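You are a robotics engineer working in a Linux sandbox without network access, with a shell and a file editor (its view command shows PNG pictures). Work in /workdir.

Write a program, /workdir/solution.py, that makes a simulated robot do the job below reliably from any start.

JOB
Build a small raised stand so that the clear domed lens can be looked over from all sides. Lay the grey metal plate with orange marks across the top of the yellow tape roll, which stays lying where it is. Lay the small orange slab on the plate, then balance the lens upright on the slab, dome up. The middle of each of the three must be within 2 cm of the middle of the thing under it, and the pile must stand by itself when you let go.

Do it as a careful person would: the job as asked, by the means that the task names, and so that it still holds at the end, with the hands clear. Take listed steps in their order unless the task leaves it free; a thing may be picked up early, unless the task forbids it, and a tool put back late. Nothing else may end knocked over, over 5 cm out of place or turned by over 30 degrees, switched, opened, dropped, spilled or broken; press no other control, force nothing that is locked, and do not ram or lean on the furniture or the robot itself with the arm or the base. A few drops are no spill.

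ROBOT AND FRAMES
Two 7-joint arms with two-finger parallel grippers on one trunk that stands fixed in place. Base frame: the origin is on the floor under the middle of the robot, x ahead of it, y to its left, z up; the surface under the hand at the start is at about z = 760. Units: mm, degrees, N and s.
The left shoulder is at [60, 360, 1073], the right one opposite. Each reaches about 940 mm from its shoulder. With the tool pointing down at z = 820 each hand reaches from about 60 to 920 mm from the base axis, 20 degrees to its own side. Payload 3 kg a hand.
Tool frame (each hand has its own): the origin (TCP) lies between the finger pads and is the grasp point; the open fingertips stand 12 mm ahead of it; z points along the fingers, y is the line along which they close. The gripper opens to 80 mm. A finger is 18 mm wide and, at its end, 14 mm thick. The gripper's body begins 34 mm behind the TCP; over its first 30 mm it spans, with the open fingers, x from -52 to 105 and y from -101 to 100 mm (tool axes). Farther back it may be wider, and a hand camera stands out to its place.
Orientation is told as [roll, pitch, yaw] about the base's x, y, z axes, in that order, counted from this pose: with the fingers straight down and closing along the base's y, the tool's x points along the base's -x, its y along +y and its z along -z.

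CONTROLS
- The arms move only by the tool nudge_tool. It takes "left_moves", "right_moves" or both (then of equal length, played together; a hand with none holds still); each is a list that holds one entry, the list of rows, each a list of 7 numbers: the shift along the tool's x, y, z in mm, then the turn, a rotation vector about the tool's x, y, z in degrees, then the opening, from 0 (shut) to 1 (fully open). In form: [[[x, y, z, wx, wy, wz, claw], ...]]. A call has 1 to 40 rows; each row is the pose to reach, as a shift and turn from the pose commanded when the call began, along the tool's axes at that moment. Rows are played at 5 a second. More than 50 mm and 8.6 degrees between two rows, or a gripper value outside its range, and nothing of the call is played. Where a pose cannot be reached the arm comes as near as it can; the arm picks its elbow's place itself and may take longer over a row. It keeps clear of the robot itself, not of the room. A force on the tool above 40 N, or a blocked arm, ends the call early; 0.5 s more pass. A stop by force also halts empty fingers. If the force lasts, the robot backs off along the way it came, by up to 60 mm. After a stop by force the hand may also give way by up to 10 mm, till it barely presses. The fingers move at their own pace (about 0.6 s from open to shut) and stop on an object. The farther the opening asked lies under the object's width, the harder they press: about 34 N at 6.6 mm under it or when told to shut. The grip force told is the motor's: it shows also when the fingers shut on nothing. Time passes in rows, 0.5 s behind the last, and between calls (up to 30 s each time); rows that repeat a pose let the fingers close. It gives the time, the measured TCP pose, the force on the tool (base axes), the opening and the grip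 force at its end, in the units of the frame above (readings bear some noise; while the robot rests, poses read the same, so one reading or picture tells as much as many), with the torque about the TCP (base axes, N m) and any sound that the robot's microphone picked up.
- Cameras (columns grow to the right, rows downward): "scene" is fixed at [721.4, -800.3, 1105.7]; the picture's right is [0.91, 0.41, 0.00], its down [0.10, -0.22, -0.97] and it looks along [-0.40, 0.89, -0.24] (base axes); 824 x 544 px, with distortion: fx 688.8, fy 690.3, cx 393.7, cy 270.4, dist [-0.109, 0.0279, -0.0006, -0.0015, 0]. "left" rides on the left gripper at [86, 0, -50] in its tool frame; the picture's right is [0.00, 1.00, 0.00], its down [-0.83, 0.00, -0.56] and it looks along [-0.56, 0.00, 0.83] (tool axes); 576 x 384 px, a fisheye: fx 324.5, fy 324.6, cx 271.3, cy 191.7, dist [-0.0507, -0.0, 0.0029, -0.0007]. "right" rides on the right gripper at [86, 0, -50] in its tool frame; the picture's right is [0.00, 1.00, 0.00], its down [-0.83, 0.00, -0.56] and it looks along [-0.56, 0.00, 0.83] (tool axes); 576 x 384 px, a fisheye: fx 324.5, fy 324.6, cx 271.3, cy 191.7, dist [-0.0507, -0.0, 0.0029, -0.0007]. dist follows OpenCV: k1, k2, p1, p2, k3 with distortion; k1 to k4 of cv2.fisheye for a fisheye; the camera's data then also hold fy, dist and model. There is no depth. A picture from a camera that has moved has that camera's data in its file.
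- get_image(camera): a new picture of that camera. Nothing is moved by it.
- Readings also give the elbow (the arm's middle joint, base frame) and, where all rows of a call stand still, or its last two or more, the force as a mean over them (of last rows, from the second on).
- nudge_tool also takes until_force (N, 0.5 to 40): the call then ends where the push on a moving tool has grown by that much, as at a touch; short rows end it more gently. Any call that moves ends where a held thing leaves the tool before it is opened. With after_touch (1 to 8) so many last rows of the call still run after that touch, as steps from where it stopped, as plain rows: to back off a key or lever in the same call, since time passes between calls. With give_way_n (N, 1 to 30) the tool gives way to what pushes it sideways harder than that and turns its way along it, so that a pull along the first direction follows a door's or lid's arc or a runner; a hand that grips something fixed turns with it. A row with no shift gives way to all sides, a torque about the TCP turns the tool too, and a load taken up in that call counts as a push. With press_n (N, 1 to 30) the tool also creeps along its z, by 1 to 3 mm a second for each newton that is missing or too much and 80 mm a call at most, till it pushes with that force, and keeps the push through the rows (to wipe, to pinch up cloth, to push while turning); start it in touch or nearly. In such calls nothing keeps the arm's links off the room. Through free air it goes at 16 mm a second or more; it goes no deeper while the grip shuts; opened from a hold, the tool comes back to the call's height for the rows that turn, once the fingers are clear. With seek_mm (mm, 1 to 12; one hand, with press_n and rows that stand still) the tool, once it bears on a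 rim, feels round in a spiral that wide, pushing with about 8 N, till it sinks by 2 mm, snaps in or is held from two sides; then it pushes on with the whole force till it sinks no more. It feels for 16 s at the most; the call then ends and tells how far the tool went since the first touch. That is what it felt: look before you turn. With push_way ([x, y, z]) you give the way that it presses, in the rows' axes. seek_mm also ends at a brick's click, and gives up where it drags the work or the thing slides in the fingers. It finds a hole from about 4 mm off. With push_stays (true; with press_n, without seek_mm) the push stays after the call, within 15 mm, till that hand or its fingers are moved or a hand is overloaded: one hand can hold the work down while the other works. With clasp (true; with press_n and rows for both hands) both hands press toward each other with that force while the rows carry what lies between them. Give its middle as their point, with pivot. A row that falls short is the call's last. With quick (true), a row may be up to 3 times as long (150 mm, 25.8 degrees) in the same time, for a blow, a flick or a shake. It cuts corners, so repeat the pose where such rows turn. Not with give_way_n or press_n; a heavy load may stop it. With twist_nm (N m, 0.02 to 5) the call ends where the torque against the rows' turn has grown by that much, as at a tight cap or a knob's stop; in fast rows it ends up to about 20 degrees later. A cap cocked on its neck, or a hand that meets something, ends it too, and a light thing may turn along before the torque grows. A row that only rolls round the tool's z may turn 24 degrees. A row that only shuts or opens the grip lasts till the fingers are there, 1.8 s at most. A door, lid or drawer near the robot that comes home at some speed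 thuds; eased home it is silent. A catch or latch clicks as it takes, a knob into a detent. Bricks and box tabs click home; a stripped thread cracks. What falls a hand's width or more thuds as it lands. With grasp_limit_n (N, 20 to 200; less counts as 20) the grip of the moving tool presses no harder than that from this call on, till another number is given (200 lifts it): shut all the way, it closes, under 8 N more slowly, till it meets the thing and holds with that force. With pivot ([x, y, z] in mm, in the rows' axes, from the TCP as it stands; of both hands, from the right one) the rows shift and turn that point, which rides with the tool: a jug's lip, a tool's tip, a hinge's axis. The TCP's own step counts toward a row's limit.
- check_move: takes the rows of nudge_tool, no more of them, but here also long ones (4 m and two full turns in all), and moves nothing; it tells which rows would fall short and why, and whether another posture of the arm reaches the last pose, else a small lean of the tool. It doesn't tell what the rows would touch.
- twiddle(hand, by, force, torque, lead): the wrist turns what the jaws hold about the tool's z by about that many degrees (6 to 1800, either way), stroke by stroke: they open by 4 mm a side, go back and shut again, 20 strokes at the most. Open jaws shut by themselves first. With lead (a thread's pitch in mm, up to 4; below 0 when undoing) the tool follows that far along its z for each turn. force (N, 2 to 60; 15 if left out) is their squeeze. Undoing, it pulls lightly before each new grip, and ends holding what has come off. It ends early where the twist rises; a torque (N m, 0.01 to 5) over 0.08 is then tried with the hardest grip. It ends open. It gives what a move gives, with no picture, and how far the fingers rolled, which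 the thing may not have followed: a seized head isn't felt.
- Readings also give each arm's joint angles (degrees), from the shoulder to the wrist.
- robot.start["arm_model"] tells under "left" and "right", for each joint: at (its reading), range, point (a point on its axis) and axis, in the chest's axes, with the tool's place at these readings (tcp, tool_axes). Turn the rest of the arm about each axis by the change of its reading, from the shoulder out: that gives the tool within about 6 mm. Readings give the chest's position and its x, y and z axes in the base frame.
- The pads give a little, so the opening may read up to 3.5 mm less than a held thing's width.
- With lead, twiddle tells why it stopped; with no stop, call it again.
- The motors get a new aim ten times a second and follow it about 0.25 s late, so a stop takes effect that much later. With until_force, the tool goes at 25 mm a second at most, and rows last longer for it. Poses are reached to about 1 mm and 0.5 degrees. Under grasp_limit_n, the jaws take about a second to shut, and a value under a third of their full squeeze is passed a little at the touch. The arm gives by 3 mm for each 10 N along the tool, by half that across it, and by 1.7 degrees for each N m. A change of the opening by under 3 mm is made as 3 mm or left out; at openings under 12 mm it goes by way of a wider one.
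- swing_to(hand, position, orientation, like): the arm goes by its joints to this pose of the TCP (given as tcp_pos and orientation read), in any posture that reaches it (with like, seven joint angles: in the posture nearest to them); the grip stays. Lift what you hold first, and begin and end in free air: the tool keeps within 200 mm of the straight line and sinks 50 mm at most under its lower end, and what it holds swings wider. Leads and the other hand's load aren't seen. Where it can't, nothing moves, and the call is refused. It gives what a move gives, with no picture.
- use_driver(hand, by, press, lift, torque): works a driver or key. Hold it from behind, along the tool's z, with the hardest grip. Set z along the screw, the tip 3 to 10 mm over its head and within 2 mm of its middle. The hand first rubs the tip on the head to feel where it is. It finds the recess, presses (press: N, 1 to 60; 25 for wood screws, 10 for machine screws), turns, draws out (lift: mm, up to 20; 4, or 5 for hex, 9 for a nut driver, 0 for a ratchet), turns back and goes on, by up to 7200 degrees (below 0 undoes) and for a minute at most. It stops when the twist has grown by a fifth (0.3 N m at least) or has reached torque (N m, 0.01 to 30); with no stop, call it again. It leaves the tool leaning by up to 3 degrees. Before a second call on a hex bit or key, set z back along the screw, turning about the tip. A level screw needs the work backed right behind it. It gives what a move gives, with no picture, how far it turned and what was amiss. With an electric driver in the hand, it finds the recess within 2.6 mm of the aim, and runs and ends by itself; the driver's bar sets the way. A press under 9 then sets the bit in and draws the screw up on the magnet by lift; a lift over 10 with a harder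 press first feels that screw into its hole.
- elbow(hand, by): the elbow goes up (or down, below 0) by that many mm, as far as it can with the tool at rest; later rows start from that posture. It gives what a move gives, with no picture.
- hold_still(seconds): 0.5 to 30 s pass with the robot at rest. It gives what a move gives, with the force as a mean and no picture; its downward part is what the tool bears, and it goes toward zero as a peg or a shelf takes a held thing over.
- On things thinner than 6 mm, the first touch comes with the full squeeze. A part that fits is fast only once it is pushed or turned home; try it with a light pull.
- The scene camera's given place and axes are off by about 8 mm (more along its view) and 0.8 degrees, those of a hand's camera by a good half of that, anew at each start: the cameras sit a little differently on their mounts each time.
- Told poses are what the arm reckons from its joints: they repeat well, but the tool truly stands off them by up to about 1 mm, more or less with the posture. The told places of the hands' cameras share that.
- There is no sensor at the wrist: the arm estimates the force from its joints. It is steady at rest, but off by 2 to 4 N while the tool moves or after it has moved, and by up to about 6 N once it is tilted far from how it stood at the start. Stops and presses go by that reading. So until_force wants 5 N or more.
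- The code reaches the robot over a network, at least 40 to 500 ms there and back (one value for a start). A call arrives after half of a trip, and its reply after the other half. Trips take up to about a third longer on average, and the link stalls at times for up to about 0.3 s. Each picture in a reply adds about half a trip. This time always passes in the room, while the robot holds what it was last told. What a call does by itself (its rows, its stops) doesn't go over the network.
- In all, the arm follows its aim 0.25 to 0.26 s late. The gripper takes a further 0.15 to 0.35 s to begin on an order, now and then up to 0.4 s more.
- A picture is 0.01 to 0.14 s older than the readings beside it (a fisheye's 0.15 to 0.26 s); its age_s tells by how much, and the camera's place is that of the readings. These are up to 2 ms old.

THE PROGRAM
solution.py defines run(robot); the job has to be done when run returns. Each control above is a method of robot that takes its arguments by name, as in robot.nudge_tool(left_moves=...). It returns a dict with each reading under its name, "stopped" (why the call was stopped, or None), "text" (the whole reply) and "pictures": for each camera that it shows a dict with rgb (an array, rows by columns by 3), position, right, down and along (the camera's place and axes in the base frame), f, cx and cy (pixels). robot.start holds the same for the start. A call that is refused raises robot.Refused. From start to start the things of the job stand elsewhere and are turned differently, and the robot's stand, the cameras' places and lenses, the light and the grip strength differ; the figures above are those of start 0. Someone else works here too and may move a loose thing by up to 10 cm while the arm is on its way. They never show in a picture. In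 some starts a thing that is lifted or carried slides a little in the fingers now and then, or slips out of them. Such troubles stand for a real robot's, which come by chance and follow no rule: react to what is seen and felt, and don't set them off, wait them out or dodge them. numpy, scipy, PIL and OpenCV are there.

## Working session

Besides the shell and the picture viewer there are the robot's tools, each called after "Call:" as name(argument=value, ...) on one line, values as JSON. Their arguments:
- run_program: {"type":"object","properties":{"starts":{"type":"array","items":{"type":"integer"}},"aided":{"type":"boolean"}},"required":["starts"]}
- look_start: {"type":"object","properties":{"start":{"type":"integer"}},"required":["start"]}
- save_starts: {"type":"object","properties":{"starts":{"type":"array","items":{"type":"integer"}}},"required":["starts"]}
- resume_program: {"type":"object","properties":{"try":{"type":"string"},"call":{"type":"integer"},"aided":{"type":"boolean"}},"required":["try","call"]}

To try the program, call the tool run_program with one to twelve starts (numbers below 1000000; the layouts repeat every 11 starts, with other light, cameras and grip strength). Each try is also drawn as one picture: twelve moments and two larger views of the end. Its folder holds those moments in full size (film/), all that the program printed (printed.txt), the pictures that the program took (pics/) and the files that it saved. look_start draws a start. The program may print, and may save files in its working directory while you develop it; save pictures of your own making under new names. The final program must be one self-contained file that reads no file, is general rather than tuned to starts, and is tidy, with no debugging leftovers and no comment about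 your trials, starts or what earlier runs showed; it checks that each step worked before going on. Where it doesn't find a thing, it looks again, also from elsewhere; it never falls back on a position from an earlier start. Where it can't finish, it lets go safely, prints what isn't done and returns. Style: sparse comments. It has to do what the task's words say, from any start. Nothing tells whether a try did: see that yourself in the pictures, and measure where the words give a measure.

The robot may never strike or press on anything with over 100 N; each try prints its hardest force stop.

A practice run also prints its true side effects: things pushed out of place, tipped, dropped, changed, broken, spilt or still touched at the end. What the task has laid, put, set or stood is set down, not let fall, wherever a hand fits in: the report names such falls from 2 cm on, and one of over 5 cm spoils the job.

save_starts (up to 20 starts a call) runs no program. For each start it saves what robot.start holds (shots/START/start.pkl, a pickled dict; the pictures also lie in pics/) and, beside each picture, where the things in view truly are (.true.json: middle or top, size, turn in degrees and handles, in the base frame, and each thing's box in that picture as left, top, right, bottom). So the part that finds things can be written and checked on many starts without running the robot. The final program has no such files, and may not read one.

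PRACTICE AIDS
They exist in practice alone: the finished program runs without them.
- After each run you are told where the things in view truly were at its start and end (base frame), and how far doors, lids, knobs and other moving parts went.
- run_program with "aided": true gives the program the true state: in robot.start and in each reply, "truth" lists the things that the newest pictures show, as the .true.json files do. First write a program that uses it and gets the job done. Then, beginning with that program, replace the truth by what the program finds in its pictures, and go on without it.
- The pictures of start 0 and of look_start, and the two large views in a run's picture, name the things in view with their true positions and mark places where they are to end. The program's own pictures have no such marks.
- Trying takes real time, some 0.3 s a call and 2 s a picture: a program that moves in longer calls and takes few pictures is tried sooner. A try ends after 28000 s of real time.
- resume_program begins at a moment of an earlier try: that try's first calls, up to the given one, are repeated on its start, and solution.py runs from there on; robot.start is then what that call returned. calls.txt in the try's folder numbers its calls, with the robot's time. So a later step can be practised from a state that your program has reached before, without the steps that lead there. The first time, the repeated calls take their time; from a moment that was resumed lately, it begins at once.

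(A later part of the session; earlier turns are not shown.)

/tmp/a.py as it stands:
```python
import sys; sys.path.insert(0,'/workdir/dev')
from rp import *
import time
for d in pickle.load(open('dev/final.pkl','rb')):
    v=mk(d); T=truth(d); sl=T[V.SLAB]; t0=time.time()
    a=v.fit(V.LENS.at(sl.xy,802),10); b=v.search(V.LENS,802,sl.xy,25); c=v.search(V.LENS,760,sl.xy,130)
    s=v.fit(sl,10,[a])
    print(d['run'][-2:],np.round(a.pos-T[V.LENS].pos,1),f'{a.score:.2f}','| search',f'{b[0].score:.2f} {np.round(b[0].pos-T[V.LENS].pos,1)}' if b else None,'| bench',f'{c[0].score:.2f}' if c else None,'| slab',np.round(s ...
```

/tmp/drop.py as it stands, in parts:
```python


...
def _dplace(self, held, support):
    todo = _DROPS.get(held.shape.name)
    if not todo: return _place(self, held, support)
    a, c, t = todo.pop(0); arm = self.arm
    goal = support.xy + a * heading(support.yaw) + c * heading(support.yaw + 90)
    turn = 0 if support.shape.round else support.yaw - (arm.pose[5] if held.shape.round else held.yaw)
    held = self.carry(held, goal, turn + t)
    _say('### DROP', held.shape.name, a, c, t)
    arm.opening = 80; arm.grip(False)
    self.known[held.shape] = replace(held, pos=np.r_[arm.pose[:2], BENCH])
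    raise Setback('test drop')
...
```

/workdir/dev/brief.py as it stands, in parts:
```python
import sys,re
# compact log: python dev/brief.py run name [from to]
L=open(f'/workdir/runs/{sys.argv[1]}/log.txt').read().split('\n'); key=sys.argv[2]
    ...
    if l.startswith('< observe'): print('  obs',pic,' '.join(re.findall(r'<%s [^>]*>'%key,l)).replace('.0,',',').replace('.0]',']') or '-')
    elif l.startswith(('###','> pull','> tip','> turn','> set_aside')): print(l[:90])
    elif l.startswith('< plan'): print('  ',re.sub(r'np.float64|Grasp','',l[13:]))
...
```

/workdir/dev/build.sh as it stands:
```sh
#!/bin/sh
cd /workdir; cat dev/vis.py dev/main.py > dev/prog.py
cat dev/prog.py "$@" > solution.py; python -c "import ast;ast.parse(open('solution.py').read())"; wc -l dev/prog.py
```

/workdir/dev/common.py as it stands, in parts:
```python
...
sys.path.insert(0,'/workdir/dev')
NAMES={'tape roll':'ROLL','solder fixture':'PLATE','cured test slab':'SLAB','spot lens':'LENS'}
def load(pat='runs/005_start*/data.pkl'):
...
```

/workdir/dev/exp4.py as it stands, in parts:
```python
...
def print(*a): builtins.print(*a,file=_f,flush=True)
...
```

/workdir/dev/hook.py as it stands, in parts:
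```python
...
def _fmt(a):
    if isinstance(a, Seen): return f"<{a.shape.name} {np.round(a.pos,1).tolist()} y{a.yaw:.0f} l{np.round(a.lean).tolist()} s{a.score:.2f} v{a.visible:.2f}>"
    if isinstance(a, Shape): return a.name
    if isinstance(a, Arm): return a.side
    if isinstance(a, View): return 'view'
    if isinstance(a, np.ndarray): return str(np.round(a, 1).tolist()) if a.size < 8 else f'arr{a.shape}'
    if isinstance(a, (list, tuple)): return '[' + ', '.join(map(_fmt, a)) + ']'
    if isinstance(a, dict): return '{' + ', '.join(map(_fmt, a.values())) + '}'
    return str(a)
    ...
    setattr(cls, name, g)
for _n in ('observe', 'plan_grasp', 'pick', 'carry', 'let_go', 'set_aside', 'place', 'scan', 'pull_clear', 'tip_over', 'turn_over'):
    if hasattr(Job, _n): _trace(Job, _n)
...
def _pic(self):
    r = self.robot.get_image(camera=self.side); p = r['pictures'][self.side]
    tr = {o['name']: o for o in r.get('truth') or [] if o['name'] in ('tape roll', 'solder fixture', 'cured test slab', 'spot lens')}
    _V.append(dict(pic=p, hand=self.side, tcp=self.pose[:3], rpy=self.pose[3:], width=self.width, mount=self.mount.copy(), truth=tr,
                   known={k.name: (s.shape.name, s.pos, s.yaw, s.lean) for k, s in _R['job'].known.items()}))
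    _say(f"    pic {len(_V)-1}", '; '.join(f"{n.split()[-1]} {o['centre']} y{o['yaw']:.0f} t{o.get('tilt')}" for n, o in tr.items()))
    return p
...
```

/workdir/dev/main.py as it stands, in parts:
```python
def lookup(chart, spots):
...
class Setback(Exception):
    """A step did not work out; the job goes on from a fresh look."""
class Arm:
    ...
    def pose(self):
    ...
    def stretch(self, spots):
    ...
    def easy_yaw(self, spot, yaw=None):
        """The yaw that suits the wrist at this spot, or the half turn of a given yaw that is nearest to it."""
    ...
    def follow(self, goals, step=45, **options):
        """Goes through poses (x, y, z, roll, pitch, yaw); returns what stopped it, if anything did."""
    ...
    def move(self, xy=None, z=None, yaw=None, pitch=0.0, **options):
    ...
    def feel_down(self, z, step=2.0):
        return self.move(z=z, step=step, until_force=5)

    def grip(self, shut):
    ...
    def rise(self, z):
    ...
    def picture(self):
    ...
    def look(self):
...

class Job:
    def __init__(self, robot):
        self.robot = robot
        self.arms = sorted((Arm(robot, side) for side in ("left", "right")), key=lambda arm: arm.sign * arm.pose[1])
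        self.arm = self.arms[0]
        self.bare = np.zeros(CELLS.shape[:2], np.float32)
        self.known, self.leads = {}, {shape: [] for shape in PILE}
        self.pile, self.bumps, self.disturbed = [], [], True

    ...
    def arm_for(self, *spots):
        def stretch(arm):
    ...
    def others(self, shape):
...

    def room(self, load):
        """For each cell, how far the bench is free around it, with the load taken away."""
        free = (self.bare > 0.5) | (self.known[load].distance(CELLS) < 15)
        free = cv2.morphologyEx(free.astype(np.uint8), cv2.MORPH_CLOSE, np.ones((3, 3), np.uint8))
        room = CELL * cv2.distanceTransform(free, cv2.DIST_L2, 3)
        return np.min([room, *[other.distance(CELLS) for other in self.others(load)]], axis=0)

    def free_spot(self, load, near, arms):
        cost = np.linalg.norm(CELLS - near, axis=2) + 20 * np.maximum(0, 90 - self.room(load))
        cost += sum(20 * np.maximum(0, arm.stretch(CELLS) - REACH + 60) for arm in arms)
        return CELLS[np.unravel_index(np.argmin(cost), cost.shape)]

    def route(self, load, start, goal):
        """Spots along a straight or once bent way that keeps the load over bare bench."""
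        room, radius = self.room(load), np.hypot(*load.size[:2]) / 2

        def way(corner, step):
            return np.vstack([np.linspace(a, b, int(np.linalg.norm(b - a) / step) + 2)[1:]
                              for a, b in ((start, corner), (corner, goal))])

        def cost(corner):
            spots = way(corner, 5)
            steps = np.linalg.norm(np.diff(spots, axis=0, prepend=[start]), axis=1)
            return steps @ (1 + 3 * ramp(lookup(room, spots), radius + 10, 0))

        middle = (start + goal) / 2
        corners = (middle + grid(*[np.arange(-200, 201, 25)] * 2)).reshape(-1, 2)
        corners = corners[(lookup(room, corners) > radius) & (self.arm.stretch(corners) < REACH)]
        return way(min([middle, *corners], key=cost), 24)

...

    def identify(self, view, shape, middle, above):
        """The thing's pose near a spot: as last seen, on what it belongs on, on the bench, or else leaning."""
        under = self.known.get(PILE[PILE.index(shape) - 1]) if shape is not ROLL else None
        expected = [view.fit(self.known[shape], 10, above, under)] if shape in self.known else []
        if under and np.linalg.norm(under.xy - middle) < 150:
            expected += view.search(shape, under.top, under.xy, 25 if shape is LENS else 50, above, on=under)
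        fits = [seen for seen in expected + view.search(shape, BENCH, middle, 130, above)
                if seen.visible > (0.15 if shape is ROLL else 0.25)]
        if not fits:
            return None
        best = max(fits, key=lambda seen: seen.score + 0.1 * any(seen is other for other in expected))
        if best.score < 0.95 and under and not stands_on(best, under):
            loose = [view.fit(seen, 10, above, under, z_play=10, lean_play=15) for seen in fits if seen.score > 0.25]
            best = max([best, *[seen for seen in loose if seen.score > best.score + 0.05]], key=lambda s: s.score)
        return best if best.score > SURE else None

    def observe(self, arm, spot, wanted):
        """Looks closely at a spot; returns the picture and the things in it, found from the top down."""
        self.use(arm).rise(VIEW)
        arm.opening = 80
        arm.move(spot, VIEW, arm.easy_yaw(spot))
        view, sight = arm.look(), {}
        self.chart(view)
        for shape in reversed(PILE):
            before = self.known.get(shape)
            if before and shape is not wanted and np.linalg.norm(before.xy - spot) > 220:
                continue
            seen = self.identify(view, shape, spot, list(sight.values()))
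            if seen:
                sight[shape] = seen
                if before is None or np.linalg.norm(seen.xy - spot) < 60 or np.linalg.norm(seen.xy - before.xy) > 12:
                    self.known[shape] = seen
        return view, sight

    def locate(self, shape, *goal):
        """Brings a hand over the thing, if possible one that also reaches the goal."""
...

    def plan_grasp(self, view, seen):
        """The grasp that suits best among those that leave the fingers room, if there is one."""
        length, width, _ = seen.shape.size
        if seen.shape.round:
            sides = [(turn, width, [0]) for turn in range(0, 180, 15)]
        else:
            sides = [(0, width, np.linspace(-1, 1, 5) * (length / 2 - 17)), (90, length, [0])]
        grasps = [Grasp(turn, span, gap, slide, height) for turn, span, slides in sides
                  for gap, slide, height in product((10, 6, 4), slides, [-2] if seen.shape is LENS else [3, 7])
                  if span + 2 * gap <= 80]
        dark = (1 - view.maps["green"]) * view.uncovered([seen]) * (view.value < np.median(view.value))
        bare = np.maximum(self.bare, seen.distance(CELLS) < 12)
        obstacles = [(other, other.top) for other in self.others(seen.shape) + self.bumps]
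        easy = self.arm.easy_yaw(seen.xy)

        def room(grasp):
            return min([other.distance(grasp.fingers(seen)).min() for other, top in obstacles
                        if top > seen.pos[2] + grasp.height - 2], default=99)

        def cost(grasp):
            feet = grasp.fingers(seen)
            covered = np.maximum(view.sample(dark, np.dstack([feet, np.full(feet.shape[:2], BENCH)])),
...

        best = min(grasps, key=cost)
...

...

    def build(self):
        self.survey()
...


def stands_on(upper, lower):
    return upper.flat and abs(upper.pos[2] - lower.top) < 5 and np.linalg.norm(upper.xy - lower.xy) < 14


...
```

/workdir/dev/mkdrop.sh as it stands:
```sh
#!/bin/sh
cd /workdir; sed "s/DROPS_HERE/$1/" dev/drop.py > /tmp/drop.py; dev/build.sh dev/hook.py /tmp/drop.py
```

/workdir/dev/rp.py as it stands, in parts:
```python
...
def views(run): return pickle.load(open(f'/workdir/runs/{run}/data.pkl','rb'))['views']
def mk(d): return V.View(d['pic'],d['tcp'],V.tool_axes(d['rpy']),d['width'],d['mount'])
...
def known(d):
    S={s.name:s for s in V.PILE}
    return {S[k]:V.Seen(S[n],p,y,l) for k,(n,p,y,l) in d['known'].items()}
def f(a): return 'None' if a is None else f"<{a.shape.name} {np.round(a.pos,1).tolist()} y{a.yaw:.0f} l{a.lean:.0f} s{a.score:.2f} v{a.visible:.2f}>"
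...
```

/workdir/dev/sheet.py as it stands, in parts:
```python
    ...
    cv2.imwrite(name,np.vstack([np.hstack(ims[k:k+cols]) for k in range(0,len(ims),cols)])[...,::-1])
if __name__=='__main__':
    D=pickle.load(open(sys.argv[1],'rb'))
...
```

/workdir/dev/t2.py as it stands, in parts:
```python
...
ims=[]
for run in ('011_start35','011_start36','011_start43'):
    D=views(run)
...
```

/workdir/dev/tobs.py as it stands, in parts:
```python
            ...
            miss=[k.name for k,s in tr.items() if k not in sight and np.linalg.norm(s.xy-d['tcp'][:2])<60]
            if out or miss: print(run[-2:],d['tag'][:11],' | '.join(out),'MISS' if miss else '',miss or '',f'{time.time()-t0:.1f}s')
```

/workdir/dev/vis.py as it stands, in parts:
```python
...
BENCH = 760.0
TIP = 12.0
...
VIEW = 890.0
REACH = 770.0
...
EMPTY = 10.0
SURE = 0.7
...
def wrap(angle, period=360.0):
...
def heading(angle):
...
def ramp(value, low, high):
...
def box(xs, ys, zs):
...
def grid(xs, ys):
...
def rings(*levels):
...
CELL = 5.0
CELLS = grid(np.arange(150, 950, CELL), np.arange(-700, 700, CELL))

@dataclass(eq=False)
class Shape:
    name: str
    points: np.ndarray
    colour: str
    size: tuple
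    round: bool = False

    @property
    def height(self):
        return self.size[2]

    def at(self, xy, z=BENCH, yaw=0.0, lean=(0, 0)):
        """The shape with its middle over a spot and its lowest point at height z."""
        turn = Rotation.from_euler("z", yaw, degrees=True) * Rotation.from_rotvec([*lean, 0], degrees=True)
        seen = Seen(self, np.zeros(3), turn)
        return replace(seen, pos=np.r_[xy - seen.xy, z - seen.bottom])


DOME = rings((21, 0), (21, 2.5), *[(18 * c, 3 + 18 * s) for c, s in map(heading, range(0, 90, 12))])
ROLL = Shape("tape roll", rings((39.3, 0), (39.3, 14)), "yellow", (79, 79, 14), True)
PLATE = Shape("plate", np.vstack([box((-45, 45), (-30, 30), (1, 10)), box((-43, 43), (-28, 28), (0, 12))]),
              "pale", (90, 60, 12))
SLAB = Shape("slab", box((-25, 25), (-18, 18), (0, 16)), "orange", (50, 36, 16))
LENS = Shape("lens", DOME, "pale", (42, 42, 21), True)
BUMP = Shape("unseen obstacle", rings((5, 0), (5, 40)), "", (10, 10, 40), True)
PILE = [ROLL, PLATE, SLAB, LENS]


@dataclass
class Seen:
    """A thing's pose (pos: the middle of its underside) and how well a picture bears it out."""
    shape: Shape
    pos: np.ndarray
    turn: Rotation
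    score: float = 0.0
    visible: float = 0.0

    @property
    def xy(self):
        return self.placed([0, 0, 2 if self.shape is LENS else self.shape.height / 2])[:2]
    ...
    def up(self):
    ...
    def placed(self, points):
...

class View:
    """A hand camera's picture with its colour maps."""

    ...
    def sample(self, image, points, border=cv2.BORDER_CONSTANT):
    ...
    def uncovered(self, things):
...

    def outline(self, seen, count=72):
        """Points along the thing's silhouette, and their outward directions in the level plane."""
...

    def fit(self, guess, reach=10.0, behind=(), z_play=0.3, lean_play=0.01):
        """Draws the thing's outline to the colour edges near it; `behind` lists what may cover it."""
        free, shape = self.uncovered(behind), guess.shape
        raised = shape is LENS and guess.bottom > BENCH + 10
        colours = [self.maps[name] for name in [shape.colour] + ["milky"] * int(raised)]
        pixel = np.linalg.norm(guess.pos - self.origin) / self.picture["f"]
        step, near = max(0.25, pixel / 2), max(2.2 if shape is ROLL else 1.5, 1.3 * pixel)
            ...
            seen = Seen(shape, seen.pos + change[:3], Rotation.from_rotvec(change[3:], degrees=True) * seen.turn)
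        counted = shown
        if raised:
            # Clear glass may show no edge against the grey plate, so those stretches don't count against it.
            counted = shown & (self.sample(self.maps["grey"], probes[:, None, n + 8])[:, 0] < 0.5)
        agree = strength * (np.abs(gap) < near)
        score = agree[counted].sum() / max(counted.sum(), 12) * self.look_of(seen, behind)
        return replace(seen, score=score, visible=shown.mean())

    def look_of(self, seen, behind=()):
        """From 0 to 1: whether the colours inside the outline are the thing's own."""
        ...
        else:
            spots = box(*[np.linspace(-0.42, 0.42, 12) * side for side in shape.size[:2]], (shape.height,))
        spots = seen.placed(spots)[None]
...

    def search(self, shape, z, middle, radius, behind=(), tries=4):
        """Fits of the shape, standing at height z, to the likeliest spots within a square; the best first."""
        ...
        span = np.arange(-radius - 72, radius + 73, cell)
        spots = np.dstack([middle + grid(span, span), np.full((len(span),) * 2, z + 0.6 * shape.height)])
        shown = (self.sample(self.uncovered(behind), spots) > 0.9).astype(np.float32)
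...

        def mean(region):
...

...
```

```bash
cd /workdir && python - <<'EOF'
s=open('dev/vis.py').read()
old=s[s.index('        counted = shown\n'):s.index('        agree = strength')]
new='''        counted = shown
        if raised and seen.flat and shape in (SLAB, LENS):
            # The slab shows no edge against the plate's marks, nor clear glass against its grey.
            alike = self.maps["orange" if shape is SLAB else "grey"]
            counted = shown & (self.sample(alike, probes[:, None, n + 8])[:, 0] < 0.5)
'''
s=s.replace(old,new)
s=s.replace('''        raised = shape is LENS and guess.bottom > BENCH + 10
        colours = [self.maps[name] for name in [shape.colour] + ["milky"] * int(raised)]
''','''        raised = guess.bottom > BENCH + 20
        colours = [self.maps[shape.colour]] + ([self.maps["milky"]] if raised and shape is LENS else [])
''')
open('dev/vis.py','w').write(s)
EOF
cat dev/vis.py dev/main.py > dev/prog.py; python /tmp/a.py | awk '{print $(NF-1)}' | tr '\n' ' '
cat > /tmp/b.py <<'EOF'
import sys; sys.path.insert(0,'/workdir/dev')
from rp import *
import time
LE={V.PLATE:[10,25],V.SLAB:[25,55,90],V.LENS:[25,135,165]}
def odd(v,seen,above=()):
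    sh=seen.shape
    st=[sh.at(seen.xy,760,seen.yaw+t,l*V.heading(w)) for l in LE[sh] for w in range(0,360,90) for t in ([0] if sh.round else [0,90])]
    fits=[v.fit(g,12,above,z_play=2,lean_play=15) for g in st]
    fits=sorted(fits,key=lambda s:-s.score)[:6]
    fits=[v.fit(V.replace(s,pos=s.pos+[0,0,760-s.bottom]),5,above,z_play=1,lean_play=10) for s in fits]
    return sorted(fits,key=lambda s:-s.score)
if __name__=='__main__':
  for run in ['009_start46','010_start46','011_start35','011_start36','011_start43']:
    last=None
    for k,d in enumerate(views(run)):
        for n,o in d['truth'].items():
            if o['tilt']>4 and d['width']>78 and 880<d['tcp'][2]<900 and np.linalg.norm(d['tcp'][:2]-o['centre'][:2])<110 and (o['centre'],o['tilt'])!=last:
                last=(o['centre'],o['tilt']) if n!='spot lens' else None
                sh=getattr(V,NAMES[n]); v=mk(d); t0=time.time()
                c=v.search(sh,760,d['tcp'][:2],130)
                c=[x for x in c if np.linalg.norm(x.xy-o['centre'][:2])<35]
                if not c: print(run,k,n,'no cand'); continue
                r=odd(v,c[0])
                print(run[2:3],run[-2:],k,sh.name,'t',o['tilt'],f'flat {c[0].score:.2f} |',' | '.join(f"{s.score:.2f} l{s.lean:.0f} d{np.degrees(np.arctan2(s.up[1],s.up[0])):.0f} {np.round(s.placed([0,0,sh.height/2])-o['centre']).astype(int).tolist()}" for s in r[:4]),f'{time.time()-t0:.1f}s')
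EOF
python /tmp/b.py
```

```text
1.00/0.57 0.97/0.60 0.99/0.71 1.00/0.50 1.00/0.60 1.00/0.51 1.00/0.53 1.00/0.46 1.00/0.54 1.00/0.56 0.98/0.56 1.00/0.51 0.99/0.51 1.00/0.53 1.00/0.50 0.97/0.56 0.95/0.53 0.98/0.53 1.00/0.56 1.00/0.50 0.96/0.53 0.96/0.54 0.99/0.60 0.98/0.53 1.00/0.62 1.00/0.53 0.99/0.58 0.97/0.54 1.00/0.53 1.00/0.50 1.00/0.62 0.99/0.54 0.98/0.54 9 46 7 plate t 14 flat 0.61 | 1.00 l15 d172 [0, -1, 1] | 1.00 l11 d-158 [2, -1, -2] | 1.00 l12 d-167 [1, -1, -1] | 0.99 l17 d154 [-1, -1, 3] 0.2s
9 46 33 plate t 10 flat 0.72 | 0.99 l24 d119 [-3, -1, 11] | 0.98 l10 d-180 [0, -2, 2] | 0.98 l13 d147 [0, -2, 3] | 0.98 l18 d131 [-1, -1, 6] 0.2s
9 46 39 plate t 19 flat 0.55 | 0.99 l19 d103 [0, -1, -1] | 0.99 l19 d103 [0, -1, -1] | 0.99 l20 d103 [0, -1, -1] | 0.99 l19 d103 [0, -1, -1] 0.2s
9 46 45 plate t 15 flat 0.61 | 1.00 l15 d94 [1, 0, 0] | 1.00 l16 d94 [0, 0, 0] | 1.00 l15 d96 [1, 0, -1] | 1.00 l15 d96 [1, 0, -1] 0.2s
0 46 7 plate t 11 flat 0.65 | 1.00 l10 d-149 [2, -1, -2] | 1.00 l10 d-138 [2, -1, -1] | 1.00 l9 d-143 [2, -1, -1] | 1.00 l10 d-153 [2, -1, -2] 0.3s
0 46 12 plate t 19 flat 0.54 | 0.99 l19 d78 [1, 0, -1] | 0.99 l19 d78 [1, 0, -1] | 0.99 l19 d78 [1, 0, -1] | 0.99 l19 d78 [1, 0, -1] 0.3s
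0 46 19 plate t 15 flat 0.56 | 1.00 l15 d72 [-1, 0, 1] | 1.00 l15 d72 [-1, 0, 0] | 1.00 l15 d72 [-1, 0, 0] | 1.00 l15 d72 [-1, 0, 0] 0.2s
0 46 21 plate t 14 flat 0.59 | 1.00 l14 d72 [0, 0, 0] | 1.00 l14 d72 [0, 0, 0] | 1.00 l14 d71 [0, 0, 0] | 1.00 l14 d72 [0, 0, -1] 0.3s
0 46 35 plate t 12 flat 0.76 | 1.00 l10 d175 [1, 0, -1] | 1.00 l12 d161 [1, 0, 0] | 1.00 l10 d179 [2, 0, -2] | 1.00 l11 d170 [1, 0, -1] 0.3s
0 46 44 slab t 50 flat 0.67 | 0.90 l50 d-179 [0, -1, 0] | 0.90 l130 d1 [0, -1, 0] | 0.90 l51 d-179 [0, -1, 1] | 0.89 l52 d-180 [-1, -1, 1] 0.4s
0 46 46 slab t 47 flat 0.60 | 0.90 l49 d-179 [0, -1, 0] | 0.90 l50 d-179 [-1, -1, 1] | 0.90 l38 d168 [1, 0, -5] | 0.89 l47 d-179 [0, -1, -1] 0.4s
0 46 52 slab t 46 flat 0.58 | 0.90 l133 d0 [0, 0, 1] | 0.90 l48 d180 [0, 0, 1] | 0.90 l49 d180 [0, -1, 2] | 0.90 l45 d179 [1, 0, -1] 0.4s
0 46 54 slab t 45 flat 0.57 | 0.90 l133 d1 [0, 0, 1] | 0.90 l45 d-179 [1, 0, -1] | 0.90 l48 d-179 [0, -1, 1] | 0.89 l25 d155 [3, 1, -5] 0.4s
0 46 57 slab t 45 flat 0.56 | 0.91 l28 d163 [2, 1, -6] | 0.91 l37 d171 [1, 0, -3] | 0.90 l134 d1 [0, 0, 0] | 0.90 l48 d-179 [-1, -1, 2] 0.4s
0 46 59 slab t 44 flat 0.58 | 0.92 l38 d173 [1, 0, -3] | 0.91 l44 d179 [0, 0, -1] | 0.90 l134 d1 [0, 0, 1] | 0.90 l48 d-180 [-1, 0, 2] 0.4s
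0 46 64 slab t 43 flat 0.58 | 0.92 l37 d174 [1, -1, -3] | 0.91 l43 d179 [0, -1, -1] | 0.91 l135 d1 [0, -2, 0] | 0.90 l46 d-179 [0, -2, 1] 0.4s
0 46 70 slab t 42 flat 0.59 | 0.93 l42 d179 [0, -1, -1] | 0.91 l135 d0 [-1, -1, 0] | 0.91 l46 d-178 [-1, -1, 1] | 0.90 l26 d159 [2, 0, -5] 0.3s
0 46 76 slab t 41 flat 0.58 | 0.95 l36 d174 [1, 0, -2] | 0.95 l41 d179 [0, 0, 0] | 0.95 l45 d-178 [0, 0, 2] | 0.95 l137 d1 [0, 0, 1] 0.3s
0 46 78 slab t 41 flat 0.59 | 0.97 l45 d-178 [-1, 0, 2] | 0.97 l136 d1 [0, 0, 1] | 0.97 l37 d175 [1, 1, -2] | 0.97 l41 d179 [0, 0, -1] 0.3s
0 46 82 slab t 41 flat 0.60 | 0.98 l44 d-178 [-1, -1, 2] | 0.98 l136 d1 [0, -1, 1] | 0.98 l36 d175 [1, -1, -2] | 0.98 l41 d179 [0, -1, -1] 0.4s
0 46 84 slab t 41 flat 0.58 | 0.99 l45 d-179 [-1, -1, 2] | 0.99 l137 d-1 [0, -1, 1] | 0.99 l37 d174 [1, 0, -2] | 0.99 l41 d179 [0, -1, -1] 0.4s
0 46 88 slab t 40 flat 0.60 | 1.00 l40 d178 [1, -1, -1] | 1.00 l137 d-1 [0, -1, 1] | 1.00 l37 d175 [1, 0, -2] | 1.00 l44 d180 [0, -1, 1] 0.4s
0 46 92 slab t 40 flat 0.60 | 1.00 l40 d-179 [0, -1, -1] | 1.00 l44 d179 [-1, -1, 1] | 1.00 l138 d-1 [-1, -1, 1] | 0.99 l19 d153 [2, 0, -5] 0.4s
0 46 94 slab t 39 flat 0.63 | 1.00 l40 d179 [0, 0, -1] | 1.00 l44 d-177 [-1, -1, 1] | 1.00 l137 d2 [-1, -1, 1] | 1.00 l36 d176 [0, 0, -2] 0.4s
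0 46 102 slab t 18 flat 0.67 | 1.00 l24 d-179 [-1, 0, 1] | 0.99 l20 d-141 [-1, 1, 0] | 0.92 l42 d111 [-2, 1, 4] | 0.89 l137 d-1 [-4, -1, 6] 0.4s
1 35 18 lens t 134 flat 0.51 | 1.00 l144 d34 [-4, -3, 1] | 1.00 l140 d33 [-3, -3, 1] | 1.00 l142 d49 [-4, -2, 1] | 1.00 l144 d47 [-5, -2, 1] 0.2s
1 35 19 lens t 134 flat 0.59 | 1.00 l156 d-47 [-4, -6, -1] | 1.00 l156 d-47 [-4, -6, -1] | 0.99 l157 d-48 [-4, -6, -1] | 0.99 l136 d46 [-2, 0, 1] 0.2s
1 36 18 lens t 164 flat 0.95 | 0.96 l22 d-93 [-4, 0, 8] | 0.96 l141 d167 [-6, 1, 2] | 0.95 l29 d-3 [3, 3, 9] | 0.95 l146 d8 [4, 1, 2] 0.2s
1 36 19 lens t 164 flat 0.37 | 0.93 l155 d4 [-1, 0, 2] | 0.93 l158 d42 [-2, 2, 2] | 0.93 l157 d48 [-3, 3, 2] | 0.93 l161 d35 [-2, 2, 2] 0.2s
1 43 18 lens t 164 flat 0.61 | 0.96 l168 d-179 [-4, -1, 1] | 0.96 l168 d-180 [-4, -1, 1] | 0.96 l168 d179 [-4, -1, 1] | 0.96 l115 d-177 [-11, -2, 6] 0.2s
1 43 19 lens t 164 flat 0.83 | 1.00 l166 d-171 [-3, -1, 1] | 1.00 l166 d-171 [-3, -1, 1] | 1.00 l166 d-170 [-3, -1, 1] | 1.00 l165 d-171 [-3, -1, 1] 0.2s
```

```bash
cd /workdir && python - <<'EOF'
s=open('dev/vis.py').read()
def rep(a,b,n=1):
    global s
    assert s.count(a)>=1,a
    s=s.replace(a,b)
old=s[s.index('@dataclass(eq=False)\nclass Shape'):s.index('class View:')]
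new='''@dataclass(eq=False)
class Shape:
    """A thing's hull, with the height of the level it is gripped at and the leans it may come to rest in."""
    name: str
    points: np.ndarray
    colour: str
    size: tuple
    waist: float
    leans: tuple = ()
    round: bool = False

    @property
    def radius(self):
        return np.linalg.norm(self.points[:, :2], axis=1).max()

    def at(self, xy, z=BENCH, yaw=0.0, lean=(0, 0)):
        """The shape with its middle over a spot and its lowest point at height z."""
        turn = Rotation.from_euler("z", yaw, degrees=True) * Rotation.from_rotvec([*lean, 0], degrees=True)
        return Seen(self, np.zeros(3), turn).shifted(xy, z)


ROLL = Shape("tape roll", rings((39.3, 0), (39.3, 14)), "yellow", (79, 79, 14), 7, round=True)
PLATE = Shape("plate", np.vstack([box((-45, 45), (-30, 30), (1, 10)), box((-43, 43), (-28, 28), (0, 12))]),
              "pale", (90, 60, 12), 6, (10, 25))
SLAB = Shape("slab", box((-25, 25), (-18, 18), (0, 16)), "orange", (50, 36, 16), 8, (25, 55, 90))
LENS = Shape("lens", rings((21, 0), (21, 2.5), *[(18 * c, 3 + 18 * s) for c, s in map(heading, range(0, 90, 12))]),
             "pale", (42, 42, 21), 2, (25, 135, 165), round=True)
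BUMP = Shape("unseen obstacle", rings((5, 0), (5, 40)), "", (10, 10, 40), 20, round=True)
PILE = [ROLL, PLATE, SLAB, LENS]


@dataclass
class Seen:
    """A thing's pose (pos: the middle of its underside) and how well the pictures bear it out."""
    shape: Shape
    pos: np.ndarray
    turn: Rotation
    score: float = 0.0
    visible: float = 0.0

    @property
    def xy(self):
        return self.placed([0, 0, self.shape.waist])[:2]

    @property
    def top(self):
        return self.points()[:, 2].max()

    @property
    def bottom(self):
        return self.points()[:, 2].min()

    @property
    def yaw(self):
        axes = self.turn.as_matrix()
        return np.degrees(np.arctan2(axes[1, 0] - axes[0, 1], axes[0, 0] + axes[1, 1]))

    @property
    def up(self):
        return self.turn.apply([0, 0, 1])

    @property
    def lean(self):
        return np.degrees(np.arccos(np.clip(self.up[2], -1, 1)))

    @property
    def flat(self):
        return self.lean < 4

    def placed(self, points):
        return self.turn.apply(points) + self.pos

    def points(self):
        return self.placed(self.shape.points)

    def shifted(self, xy, z, yaw=0.0):
        turned = replace(self, turn=Rotation.from_euler("z", yaw, degrees=True) * self.turn)
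        return replace(turned, pos=turned.pos + np.r_[xy - turned.xy, z - turned.bottom])

    def distance(self, spots):
        """How far spots of the level plane lie outside the footprint (below 0: inside)."""
        ways = heading(self.yaw + np.arange(0, 360, 15))
        return (spots @ ways - (self.points()[:, :2] @ ways).max(0)).max(-1)


'''
rep(old,new)
old=s[s.index('    def fit(self'):s.index('    def look_of')]
new='''    def edges(self, seen, span, free):
        """Along the outline: the gap to the nearest colour edge, its strength, and how a change of pose closes it."""
        shape, raised = seen.shape, seen.bottom > BENCH + 20
        points, normals = self.outline(seen)
        step = max(0.25, self.pixel(seen) / 2)
        n = int(np.ceil(span / step))
        offsets = np.arange(-n - 4, n + 5) * step
        probes = points[:, None] + offsets[:, None] * np.c_[normals, np.zeros(len(normals))][:, None]
        clear = cv2.erode(self.sample(free, probes), np.ones((1, 9), np.uint8))[:, 4:-4] > 0.9
        kernel = np.array([[1, 1, 1, 0, 0, 0, -1, -1, -1]], np.float32) / 3
        colours = ["pale", "milky"] if raised and shape is LENS else [shape.colour]
        drop = np.max([cv2.filter2D(self.sample(self.maps[name], probes), -1, kernel) for name in colours], axis=0)
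        drop, offsets = drop[:, 4:-4] * clear, offsets[4:-4]
        best = np.argmax(drop * np.exp(-0.5 * (offsets / span) ** 2), axis=1)
        telling = shown = clear[:, n]
        if raised and seen.flat and shape in (SLAB, LENS):
            # The slab shows no edge against the plate's marks, nor clear glass against its grey.
            alike = self.sample(self.maps["orange" if shape is SLAB else "grey"], probes)[:, n + 8]
            telling = shown & (alike < 0.5)
        rays = points - self.origin
        outward = np.c_[normals, -(normals * rays[:, :2]).sum(1) / rays[:, 2]]
        slope = np.c_[outward, np.radians(np.cross(points - seen.pos, outward))]
        return offsets[best], ramp(drop[np.arange(len(best)), best], 0.15, 0.45), slope, shown, telling

    def fit(self, guess, reach=10.0, behind=(), z_play=0.01, lean_play=0.01, also=()):
        """Draws the outline to the colour edges, in this and any other views; `behind` lists what may cover it."""
        shape, masked = guess.shape, [(view, view.uncovered(behind)) for view in (self, *also)]
        near = max(2.2 if shape is ROLL else 1.5, 1.3 * self.pixel(guess))
        stiffness = 1 / np.array([30, 30, z_play, lean_play, lean_play, lean_play if shape.round else 30])
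        moved, seen = np.zeros(6), guess
        for span in (reach, reach, *np.geomspace(reach, 1.5 * near, 4), near):
            found = [view.edges(seen, span, free) for view, free in masked]
            gap, strength, slope, shown, telling = map(np.concatenate, zip(*found))
            if span == near or np.count_nonzero(strength) < 8:
                break
            change = np.zeros(6)
            for _ in range(3):
                weight = strength / (1 + ((gap - slope @ change) / (0.3 * span)) ** 2) / 3
                change = np.linalg.solve(slope.T * weight @ slope + np.diag(stiffness ** 2),
                                         slope.T * weight @ gap - stiffness ** 2 * moved)
            moved += change
            seen = Seen(shape, seen.pos + change[:3], Rotation.from_rotvec(change[3:], degrees=True) * seen.turn)
        agree = strength * (np.abs(gap) < near) * (1 - 0.25 * (gap / near) ** 2)
        score = agree[telling].sum() / max(telling.sum(), 12) * self.look_of(seen, behind)
        return replace(seen, score=score, visible=shown.mean())

    def fit_leaning(self, near, behind=(), also=()):
        """The best fit among the ways in which the thing may lean or lie overturned at a spot."""
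        shape = near.shape
        guesses = [shape.at(near.xy, BENCH, near.yaw + turn, lean * heading(way))
                   for lean, way, turn in product(shape.leans, range(0, 360, 90), [0] if shape.round else [0, 90])]
        fits = sorted((self.fit(guess, 12, behind, 5, 15, also) for guess in guesses), key=lambda seen: -seen.score)
        fits = [seen for seen in fits if shape.round or seen.lean < 100][:6]
        fits = [self.fit(seen.shifted(seen.xy, z), 5, behind, 1, 10, also)
                for seen in fits for z in ([BENCH, seen.bottom] if seen.bottom > BENCH + 8 else [BENCH])]
        return max(fits, key=lambda seen: seen.score * (seen.visible > 0.3))

'''
rep(old,new)
rep('''    def outline(self''','''    def pixel(self, seen):
        return np.linalg.norm(seen.pos - self.origin) / self.picture["f"]

    def outline(self''')
rep('(shape.height,))','shape.size[2:])')
rep('z + 0.6 * shape.height','z + 0.6 * shape.size[2]')
open('dev/vis.py','w').write(s)

s=open('dev/main.py').read()
rep('''        return self.move(z=z, step=step, until_force=5)''','''        return self.move(z=z, pitch=self.pose[4], step=step, until_force=5)''')
old=s[s.index('@dataclass\nclass Grasp'):s.index('class Job:')]
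rep(old,'''@dataclass
class Grasp:
    """How the hand takes a thing, in the thing's own terms."""
    turn: float
    width: float
    gap: float
    slide: float
    height: float

    def tips(self, seen):
        """The point midway between the fingertips."""
        waist = seen.shape.waist
        x, y, z = seen.placed([*self.slide * heading(self.turn), waist])
        return np.array([x, y, z - waist + self.height])

    def fingers(self, seen):
        along, across = heading(seen.yaw + self.turn), heading(seen.yaw + self.turn + 90)
        out = self.width / 2 + self.gap + np.linspace(-2, 16, 10)
        return self.tips(seen)[:2] + grid(np.linspace(-10, 10, 11), np.r_[-out, out]) @ [along, across]


''')
old=s[s.index('    def room(self'):s.index('    def free_spot')]
rep(old,'''    def clearance(self):
        """For each cell, how far it is from anything but bare bench and the things of the job."""
        free = np.any([self.bare > 0.5, *[seen.distance(CELLS) < 15 for seen in self.known.values()]], axis=0)
        free = cv2.morphologyEx(free.astype(np.uint8), cv2.MORPH_CLOSE, np.ones((3, 3), np.uint8))
        return CELL * cv2.distanceTransform(free, cv2.DIST_L2, 3)

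    def room(self, load):
        """For each cell, how far the bench is free around it, with the load taken away."""
        return np.min([self.clearance(), *[other.distance(CELLS) for other in self.others(load)]], axis=0)

''')
rep('''        room, radius = self.room(load), np.hypot(*load.size[:2]) / 2
''','''        room = self.room(load)
''')
rep('radius + 10, 0))','load.radius + 15, 0))')
rep('> radius) &','> load.radius) &')
old=s[s.index('    def identify('):s.index('    def observe')]
rep(old,'''    def identify(self, view, shape, middle, above):
        """The thing's pose near a spot: as last seen, on what it belongs on, on the bench, or else leaning."""
        under = self.known.get(PILE[PILE.index(shape) - 1]) if shape is not ROLL else None
        expected = [view.fit(self.known[shape], 10, above)] if shape in self.known else []
        if under and under.flat and np.linalg.norm(under.xy - middle) < 150:
            spots = under.xy + 12 * grid([-1, 0, 1], [-1, 0, 1]).reshape(-1, 2)
            raised = [view.fit(shape.at(spot, under.top, under.yaw), 10, above) for spot in spots]
            raised += view.search(shape, under.top, under.xy, 50, above)
            expected += [seen for seen in raised if under.distance(seen.xy) < 2]
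        fits = [seen for seen in expected + view.search(shape, BENCH, middle, 130, above)
                if seen.visible > (0.15 if shape is ROLL else 0.25)]
        if not fits:
            return None
        best = max(fits, key=lambda seen: seen.score + 0.1 * any(seen is other for other in expected))
        if 0.2 < best.score < 0.92 and under and not stands_on(best, under):
            leaning = view.fit_leaning(best, above)
            if leaning.score > best.score + 0.05 and leaning.visible > 0.3:
                best = leaning
        return best if best.score > SURE else None

''')
old=s[s.index('    def plan_grasp('):s.index('    def build(self')]
rep(old,'''    def study(self, view, seen):
        """Settles how a thing leans with a second picture from another side."""
        self.arm.move(yaw=self.arm.pose[5] - 70)
        second = self.arm.look()
        level = view.fit(seen.shape.at(seen.xy, BENCH, seen.yaw), 10, also=[second])
        leaning = view.fit_leaning(seen, also=[second])
        self.known[seen.shape] = leaning if leaning.score > level.score + 0.05 else level
        return self.known[seen.shape]

    def plan_grasp(self, view, seen):
        """The grasp that suits best among those that leave the fingers room, if there is one."""
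        length, width, _ = seen.shape.size
        if seen.shape.round:
            sides = [(turn, width, 0) for turn in range(0, 180, 10)]
        else:
            sides = [(0, width, length / 2 - 16), (90, length, width / 2 - 13)]
        grasps = [Grasp(turn, span, gap, slide * play, height) for turn, span, play in sides
                  for gap, slide, height in product((10, 6, 4), np.linspace(-1, 1, 5) if play else [0],
                                                    [-3] if seen.shape is LENS else [3, 7]) if span + 2 * gap <= 80]
        dark = (1 - view.maps["green"]) * view.uncovered([seen]) * (view.value < np.median(view.value))
        bare = np.maximum(self.bare, seen.distance(CELLS) < 12)
        obstacles = [(other, other.top) for other in self.others(seen.shape) + self.bumps]
        easy, on_bench = self.arm.easy_yaw(seen.xy), seen.flat and seen.bottom < BENCH + 5

        def room(grasp):
            return min([other.distance(grasp.fingers(seen)).min() for other, top in obstacles
                        if top > grasp.tips(seen)[2] - 2], default=99)

        def skew(grasp):
            return abs(seen.up[:2] @ heading(seen.yaw + grasp.turn + 90))

        def cost(grasp):
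            feet = grasp.fingers(seen)
            covered = np.maximum(view.sample(dark, np.dstack([feet, np.full(feet.shape[:2], BENCH)])),
                                 1 - lookup(bare, feet)).mean()
            awkward = abs(wrap(seen.yaw + grasp.turn - easy, 180)) / 60 if seen.shape.round else grasp.turn / 30
            return (10 * max(0, 5 - room(grasp)) + 10 * ramp(covered, 0.03, 0.3) * on_bench + 100 * skew(grasp)
                    + awkward + 0.3 * abs(grasp.slide) + grasp.height - 0.4 * grasp.gap)

        best = min(grasps, key=cost)
        if seen.bottom > BENCH + 10 or room(best) > 1 and skew(best) < (0.07 if seen.shape is PLATE else 0.45):
            return best

    def pull_clear(self, seen):
        """Draws a thing away from what it touches, with the shut fingertips on its top."""
        arm, room = self.arm, self.room(seen.shape)
        yaw = max(range(0, 360, 15), key=lambda a: lookup(room, seen.xy + np.outer([25, 50, 75], heading(a))).sum())
        way, lead = heading(yaw), np.arange(40)
        lead = lead[seen.distance(seen.xy + np.outer(lead, way)) < -13].max(initial=0) * (not seen.shape.round)
        spot = seen.xy + lead * way
        arm.shut = self.disturbed = True
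        arm.move(spot, self.hover_height(seen), arm.easy_yaw(spot, yaw), step=20)
        if arm.feel_down(BENCH + TIP + 4, step=3):
            arm.move(spot + 45 * way, step=6, press_n=6)
        self.known[seen.shape] = seen.shape.at(seen.xy + 45 * way, BENCH, seen.yaw)
        self.let_go()

    def hover_height(self, seen):
        near = [other.top for other in self.others(seen.shape) if other.distance(seen.xy) < 80]
        return max(seen.top, BENCH + 21, *near) + TIP + 15

    def pick(self, view, seen):
        """Grips the thing where it lies and returns it as gripped."""
        arm, name = self.arm, seen.shape.name
        if not seen.flat:
            seen = self.study(view, seen)
        grasp = self.plan_grasp(view, seen)
        if grasp is None:
            self.pull_clear(seen)
            raise Setback(f"the {name} had to be drawn clear first")
        arm.opening = grasp.width + 2 * grasp.gap
        above, yaw = self.hover_height(seen), arm.easy_yaw(seen.xy, seen.yaw + grasp.turn)
        for _ in range(4):
            if arm.move(grasp.tips(seen)[:2], above, yaw, step=30):
                raise Setback(f"the hand did not get over the {name}")
            before, seen = seen, arm.look().fit(seen, 10)
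            if seen.score < SURE - 0.1:
                raise Setback(f"the {name} is no longer under the hand")
            yaw += wrap(seen.yaw - before.yaw)
            if np.linalg.norm(seen.xy - before.xy) < 3:
                break
        self.known[seen.shape] = seen
        *spot, z = grasp.tips(seen) + [0, 0, TIP]
        arm.move(spot, above - 3, yaw)
        if seen.shape is LENS:
            # Only the thin flange gives a hold, so the fingertips go down past it or till they touch.
            arm.feel_down(z + 9, step=5) or arm.feel_down(z - 1, step=1.5)
        else:
            arm.feel_down(z, step=4)
        if arm.pose[2] > z + 7:
            self.bumps += [BUMP.at(foot.mean((0, 1))) for foot in np.split(grasp.fingers(seen), 2)]
            raise Setback(f"the fingers met something beside the {name}")
        arm.grip(True)
        self.disturbed = True
        if not -12 < arm.width - grasp.width < 4:
            raise Setback(f"the grip on the {name} failed")
        self.bumps = []
        along = heading(arm.pose[5])
        return seen.shifted(arm.pose[:2] + along * (along @ (seen.xy - arm.pose[:2])), seen.bottom)

    def carry(self, held, goal, turn=0.0):
        """Takes the held thing to just above the goal, as low as what lies on the way allows."""
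        arm, start, shape = self.arm, self.arm.pose, held.shape
        turn = arm.easy_yaw(goal, start[5] + turn) - start[5]
        spots = np.vstack([held.xy, self.route(shape, held.xy, goal)])
        heights = BENCH + np.where(lookup(self.clearance(), spots) > shape.radius + 35, 24, 40)
        for other in self.others(shape):
            heights = np.maximum(heights, (other.top + 12) * (other.distance(spots) < shape.radius + 40))
        turns = np.linspace(0, turn, len(spots))
        offsets = Rotation.from_euler("z", turns[:, None], degrees=True).apply(start[:3] - [*held.xy, held.bottom])
        poses = np.c_[np.c_[spots, heights] + offsets, np.zeros((len(spots), 2)), start[5] + turns]
        stopped = arm.follow(poses[:1], step=15) or arm.follow(poses[1:], step=32)
        self.known[shape] = shape.at(arm.pose[:2], BENCH, held.yaw + arm.pose[5] - start[5])
        if stopped or arm.width < EMPTY:
            raise Setback(f"carrying the {shape.name} ended early: {stopped or 'the fingers are empty'}")
        *spot, z = arm.pose[:3] - offsets[-1]
        return held.shifted(spot, z, turn)

    def let_go(self):
        """Sets down whatever the hand holds, right where it is, and withdraws upward."""
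        arm = self.arm
        if arm.shut and arm.width > EMPTY:
            arm.feel_down(BENCH + TIP - 3)
        if arm.shut and arm.width > EMPTY:
            arm.opening = min(arm.width + 11, 80)
            arm.grip(False)
        arm.rise(VIEW)
        arm.shut = False

    def roll_over(self, held):
        """Rights an overturned lens: held by its rim, it rolls on the bench like a wheel between the fingers."""
        arm = self.arm
        way = heading(arm.pose[5]) * np.copysign(1, -held.up[:2] @ heading(arm.pose[5]))
        arm.move(arm.pose[:2] - 30 * way)
        arm.feel_down(BENCH + TIP)
        arm.move(arm.pose[:2] + 60 * way, step=2, press_n=8)
        self.known[LENS] = LENS.at(arm.pose[:2])

    def set_aside(self, held, near, arms):
        """Lays the held thing on a free stretch of bench, the right way up."""
        held = self.carry(held, self.free_spot(held.shape, near, arms))
        if held.lean > 55 and held.shape is LENS:
            self.roll_over(held)
        elif held.lean > 55:
            self.arm.move(pitch=35)
        self.let_go()

    def place(self, held, support):
        """Centres the held thing over its support by sight and sets it down by touch."""
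        arm, origin = self.arm, held.xy
        for _ in range(3):
            # The slab goes in line with the plate; with the lens, the fingers stay beside the slab.
            turn = 0 if support.shape.round else support.yaw - (arm.pose[5] if held.shape.round else held.yaw)
            held = self.carry(held, support.xy, turn)
            view = arm.look()
            in_hand = view.fit(held, 8, z_play=3)
            if in_hand.score < 0.6:
                in_hand = held
            if np.linalg.norm(in_hand.xy - held.xy) > 4:
                held = held.shifted(in_hand.xy, held.bottom)
            support = view.fit(support, 8, [in_hand])
            if support.score < SURE - 0.1 or support.visible < 0.15:
                moved = view.search(support.shape, support.bottom, support.xy, 130, [in_hand])
                if not moved or moved[0].score < SURE + 0.1 or moved[0].visible < 0.2:
                    break
                support = moved[0]
            self.known[support.shape] = support
            if np.linalg.norm(support.xy - held.xy) < 12:
                arm.move(arm.pose[:2] + support.xy - held.xy)
                self.known[held.shape] = held.shifted(support.xy, support.top)
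                return self.let_go()
        self.set_aside(held, origin, [arm])
        raise Setback(f"the place for the {held.shape.name} has changed")

    def in_the_way(self, seen, support):
        """A thing due later that lies on this one or where this one belongs, if there is any."""
        for shape in reversed(PILE[PILE.index(seen.shape) + 1:]):
            other = self.known.get(shape)
            if other and (other.top > seen.top + 8 and seen.distance(other.xy) < 10 or
                          other.top > support.top and other.distance(support.xy) < seen.shape.radius):
                return shape

    def stack(self, shape, support):
        view, sight = self.locate(shape, support.xy)
        seen = sight[shape]
        if stands_on(seen, support):
            self.disturbed = True
            return
        hindrance = self.in_the_way(seen, support)
        if hindrance:
            view, sight = self.locate(hindrance)
            seen = sight[hindrance]
        held = self.pick(view, seen)
        if hindrance or not held.flat:
            self.set_aside(held, held.xy, [self.arm])
        elif self.arm.stretch(support.xy) > REACH + 15 and self.arm is not self.arm_for(support.xy):
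            self.set_aside(held, (held.xy + support.xy) / 2, self.arms)
        else:
            self.place(held, support)

''')
rep('abs(upper.pos[2] - lower.top) < 5','abs(upper.bottom - lower.top) < 5')
open('dev/main.py','w').write(s)

s=open('dev/hook.py').read()
rep("l{np.round(a.lean).tolist()}","l{a.lean:.0f}d{np.degrees(np.arctan2(a.up[1],a.up[0])) if not a.flat else 0:.0f}")
rep("(s.shape.name, s.pos, s.yaw, s.lean)","(s.shape.name, s.pos, s.turn.as_rotvec())")
rep("'tip_over', 'turn_over'","'roll_over', 'study'")
open('dev/hook.py','w').write(s)
s=open('dev/rp.py').read()
rep("{S[k]:V.Seen(S[n],p,y,l) for k,(n,p,y,l) in d['known'].items()}","{S[k]:(V.Seen(S[e[0]],e[1],V.Rotation.from_rotvec(e[2])) if len(e)==3 else S[k].at(e[1][:2],e[1][2],e[2])) for k,e in d['known'].items()}")
open('dev/rp.py','w').write(s)
s=open('dev/drop.py').read()
rep("replace(held, pos=np.r_[arm.pose[:2], BENCH])","held.shape.at(arm.pose[:2], BENCH, held.yaw)")
open('dev/drop.py','w').write(s)
s=open('dev/brief.py').read()
rep("'> tip','> turn'","'> roll','< study'")
open('dev/brief.py','w').write(s)
EOF
dev/build.sh; python /tmp/a.py | awk '{printf "%s ", $0; print ""}' | cut -c1-130 | head -8
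cat > dev/tall.py <<'EOF'
# identify on every recorded observe view, against the truth
from rp import *
import time
from multiprocessing import Pool
def one(run):
    out=[]
    for k,d in enumerate(views(run)):
        if not(d['width']>78 and 880<d['tcp'][2]<900) or not d['truth']: continue
        v=mk(d); job=V.Job.__new__(V.Job); job.known=known(d); sight={}; spot=np.array(d['tcp'][:2]); t0=time.time()
        for sh in reversed(V.PILE):
            b=job.known.get(sh); o=[o for n,o in d['truth'].items() if getattr(V,NAMES[n]) is sh]
            if b and np.linalg.norm(b.xy-spot)>220: continue
            s=job.identify(v,sh,spot,list(sight.values()))
            if s: sight[sh]=s
            if not o:
                if s: out.append(f'{run} {k} ghost {f(s)}')
                continue
            o=o[0]; near=np.linalg.norm(spot-o['centre'][:2])
            if s is None:
                if near<80: out.append(f'{run} {k} MISS {sh.name} t{o["tilt"]} at {near:.0f}')
                continue
            e=s.placed([0,0,sh.size[2]/2])-o['centre']; t=min(o['tilt'],180-o['tilt']) if sh is not V.LENS else o['tilt']
            if np.abs(e).max()>(5 if near<80 else 9) or abs(s.lean-t)>(12 if t>4 else 4) or s.score<0.8 and near<40: out.append(f'{run} {k} {sh.name} e{np.round(e).astype(int).tolist()} l{s.lean:.0f}/{t} s{s.score:.2f} v{s.visible:.2f} at {near:.0f}')
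        if time.time()-t0>2.5: out.append(f'{run} {k} slow {time.time()-t0:.1f}')
    return out
if __name__=='__main__':
    runs=[r.split('/')[-2] for p in sys.argv[1:] for r in sorted(glob.glob(f'/workdir/runs/{p}/data.pkl'))]
    with Pool(4) as P:
        for o in P.map(one,runs): print('\n'.join(o),end='\n' if o else '')
EOF
nproc; OMP_NUM_THREADS=1 python dev/tall.py '007*' '008*' '009*' '011*'
```

```text
877 dev/prog.py
50 [-1.5 -0.   0. ] 0.99 | search 0.99 [-1.5 -0.   0. ] | bench 0.64 | slab [-1.5 -0.2 -0. ] 0.99/0.57 0.10s 
51 [-0.1  0.2  0. ] 1.00 | search 1.00 [-0.1  0.2  0. ] | bench 0.29 | slab [-0.9  0.2  0. ] 0.96/0.60 0.11s 
52 [-0.2 -0.  -0. ] 0.95 | search 0.95 [-0.2 -0.1 -0. ] | bench 0.13 | slab [ 0.2 -0.3 -0. ] 0.98/0.71 0.14s 
53 [-0.7 -0.1 -0. ] 0.99 | search 0.99 [-0.7 -0.1  0. ] | bench 0.30 | slab [-1.1  0.5  0. ] 0.99/0.50 0.12s 
54 [-0.3 -1.3 -0. ] 0.94 | search 0.94 [-0.3 -1.3 -0. ] | bench 0.40 | slab [-0.5 -0.7  0. ] 0.98/0.60 0.12s 
55 [1.  0.3 0. ] 0.97 | search 0.97 [1.  0.3 0. ] | bench 0.17 | slab [1.4 0.7 0. ] 0.99/0.51 0.12s 
56 [-0.3  0.5 -0. ] 0.99 | search 0.99 [-0.3  0.5 -0. ] | bench 0.31 | slab [-0.7 -0.4 -0. ] 0.99/0.54 0.12s 
57 [2.  0.2 0. ] 0.98 | search 0.98 [1.9 0.2 0. ] | bench 0.34 | slab [0.7 0.4 0. ] 1.00/0.47 0.10s 
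2
008_start40 12 lens e[330, -522, 3] l24/0 s0.75 v0.60 at 490
008_start41 16 lens e[0, -1, -7] l21/0 s0.82 v1.00 at 7
008_start43 9 slow 2.6
011_start35 18 lens e[-14, -10, 18] l33/134 s1.00 v1.00 at 87
011_start35 19 lens e[-6, -4, 19] l0/134 s0.94 v1.00 at 1
011_start36 9 lens e[268, -53, 1] l167/0 s0.72 v1.00 at 171
011_start36 18 lens e[-3, 5, 1] l0/164 s0.92 v0.35 at 98
011_start36 19 lens e[-9, -1, 22] l19/164 s0.92 v1.00 at 0
```

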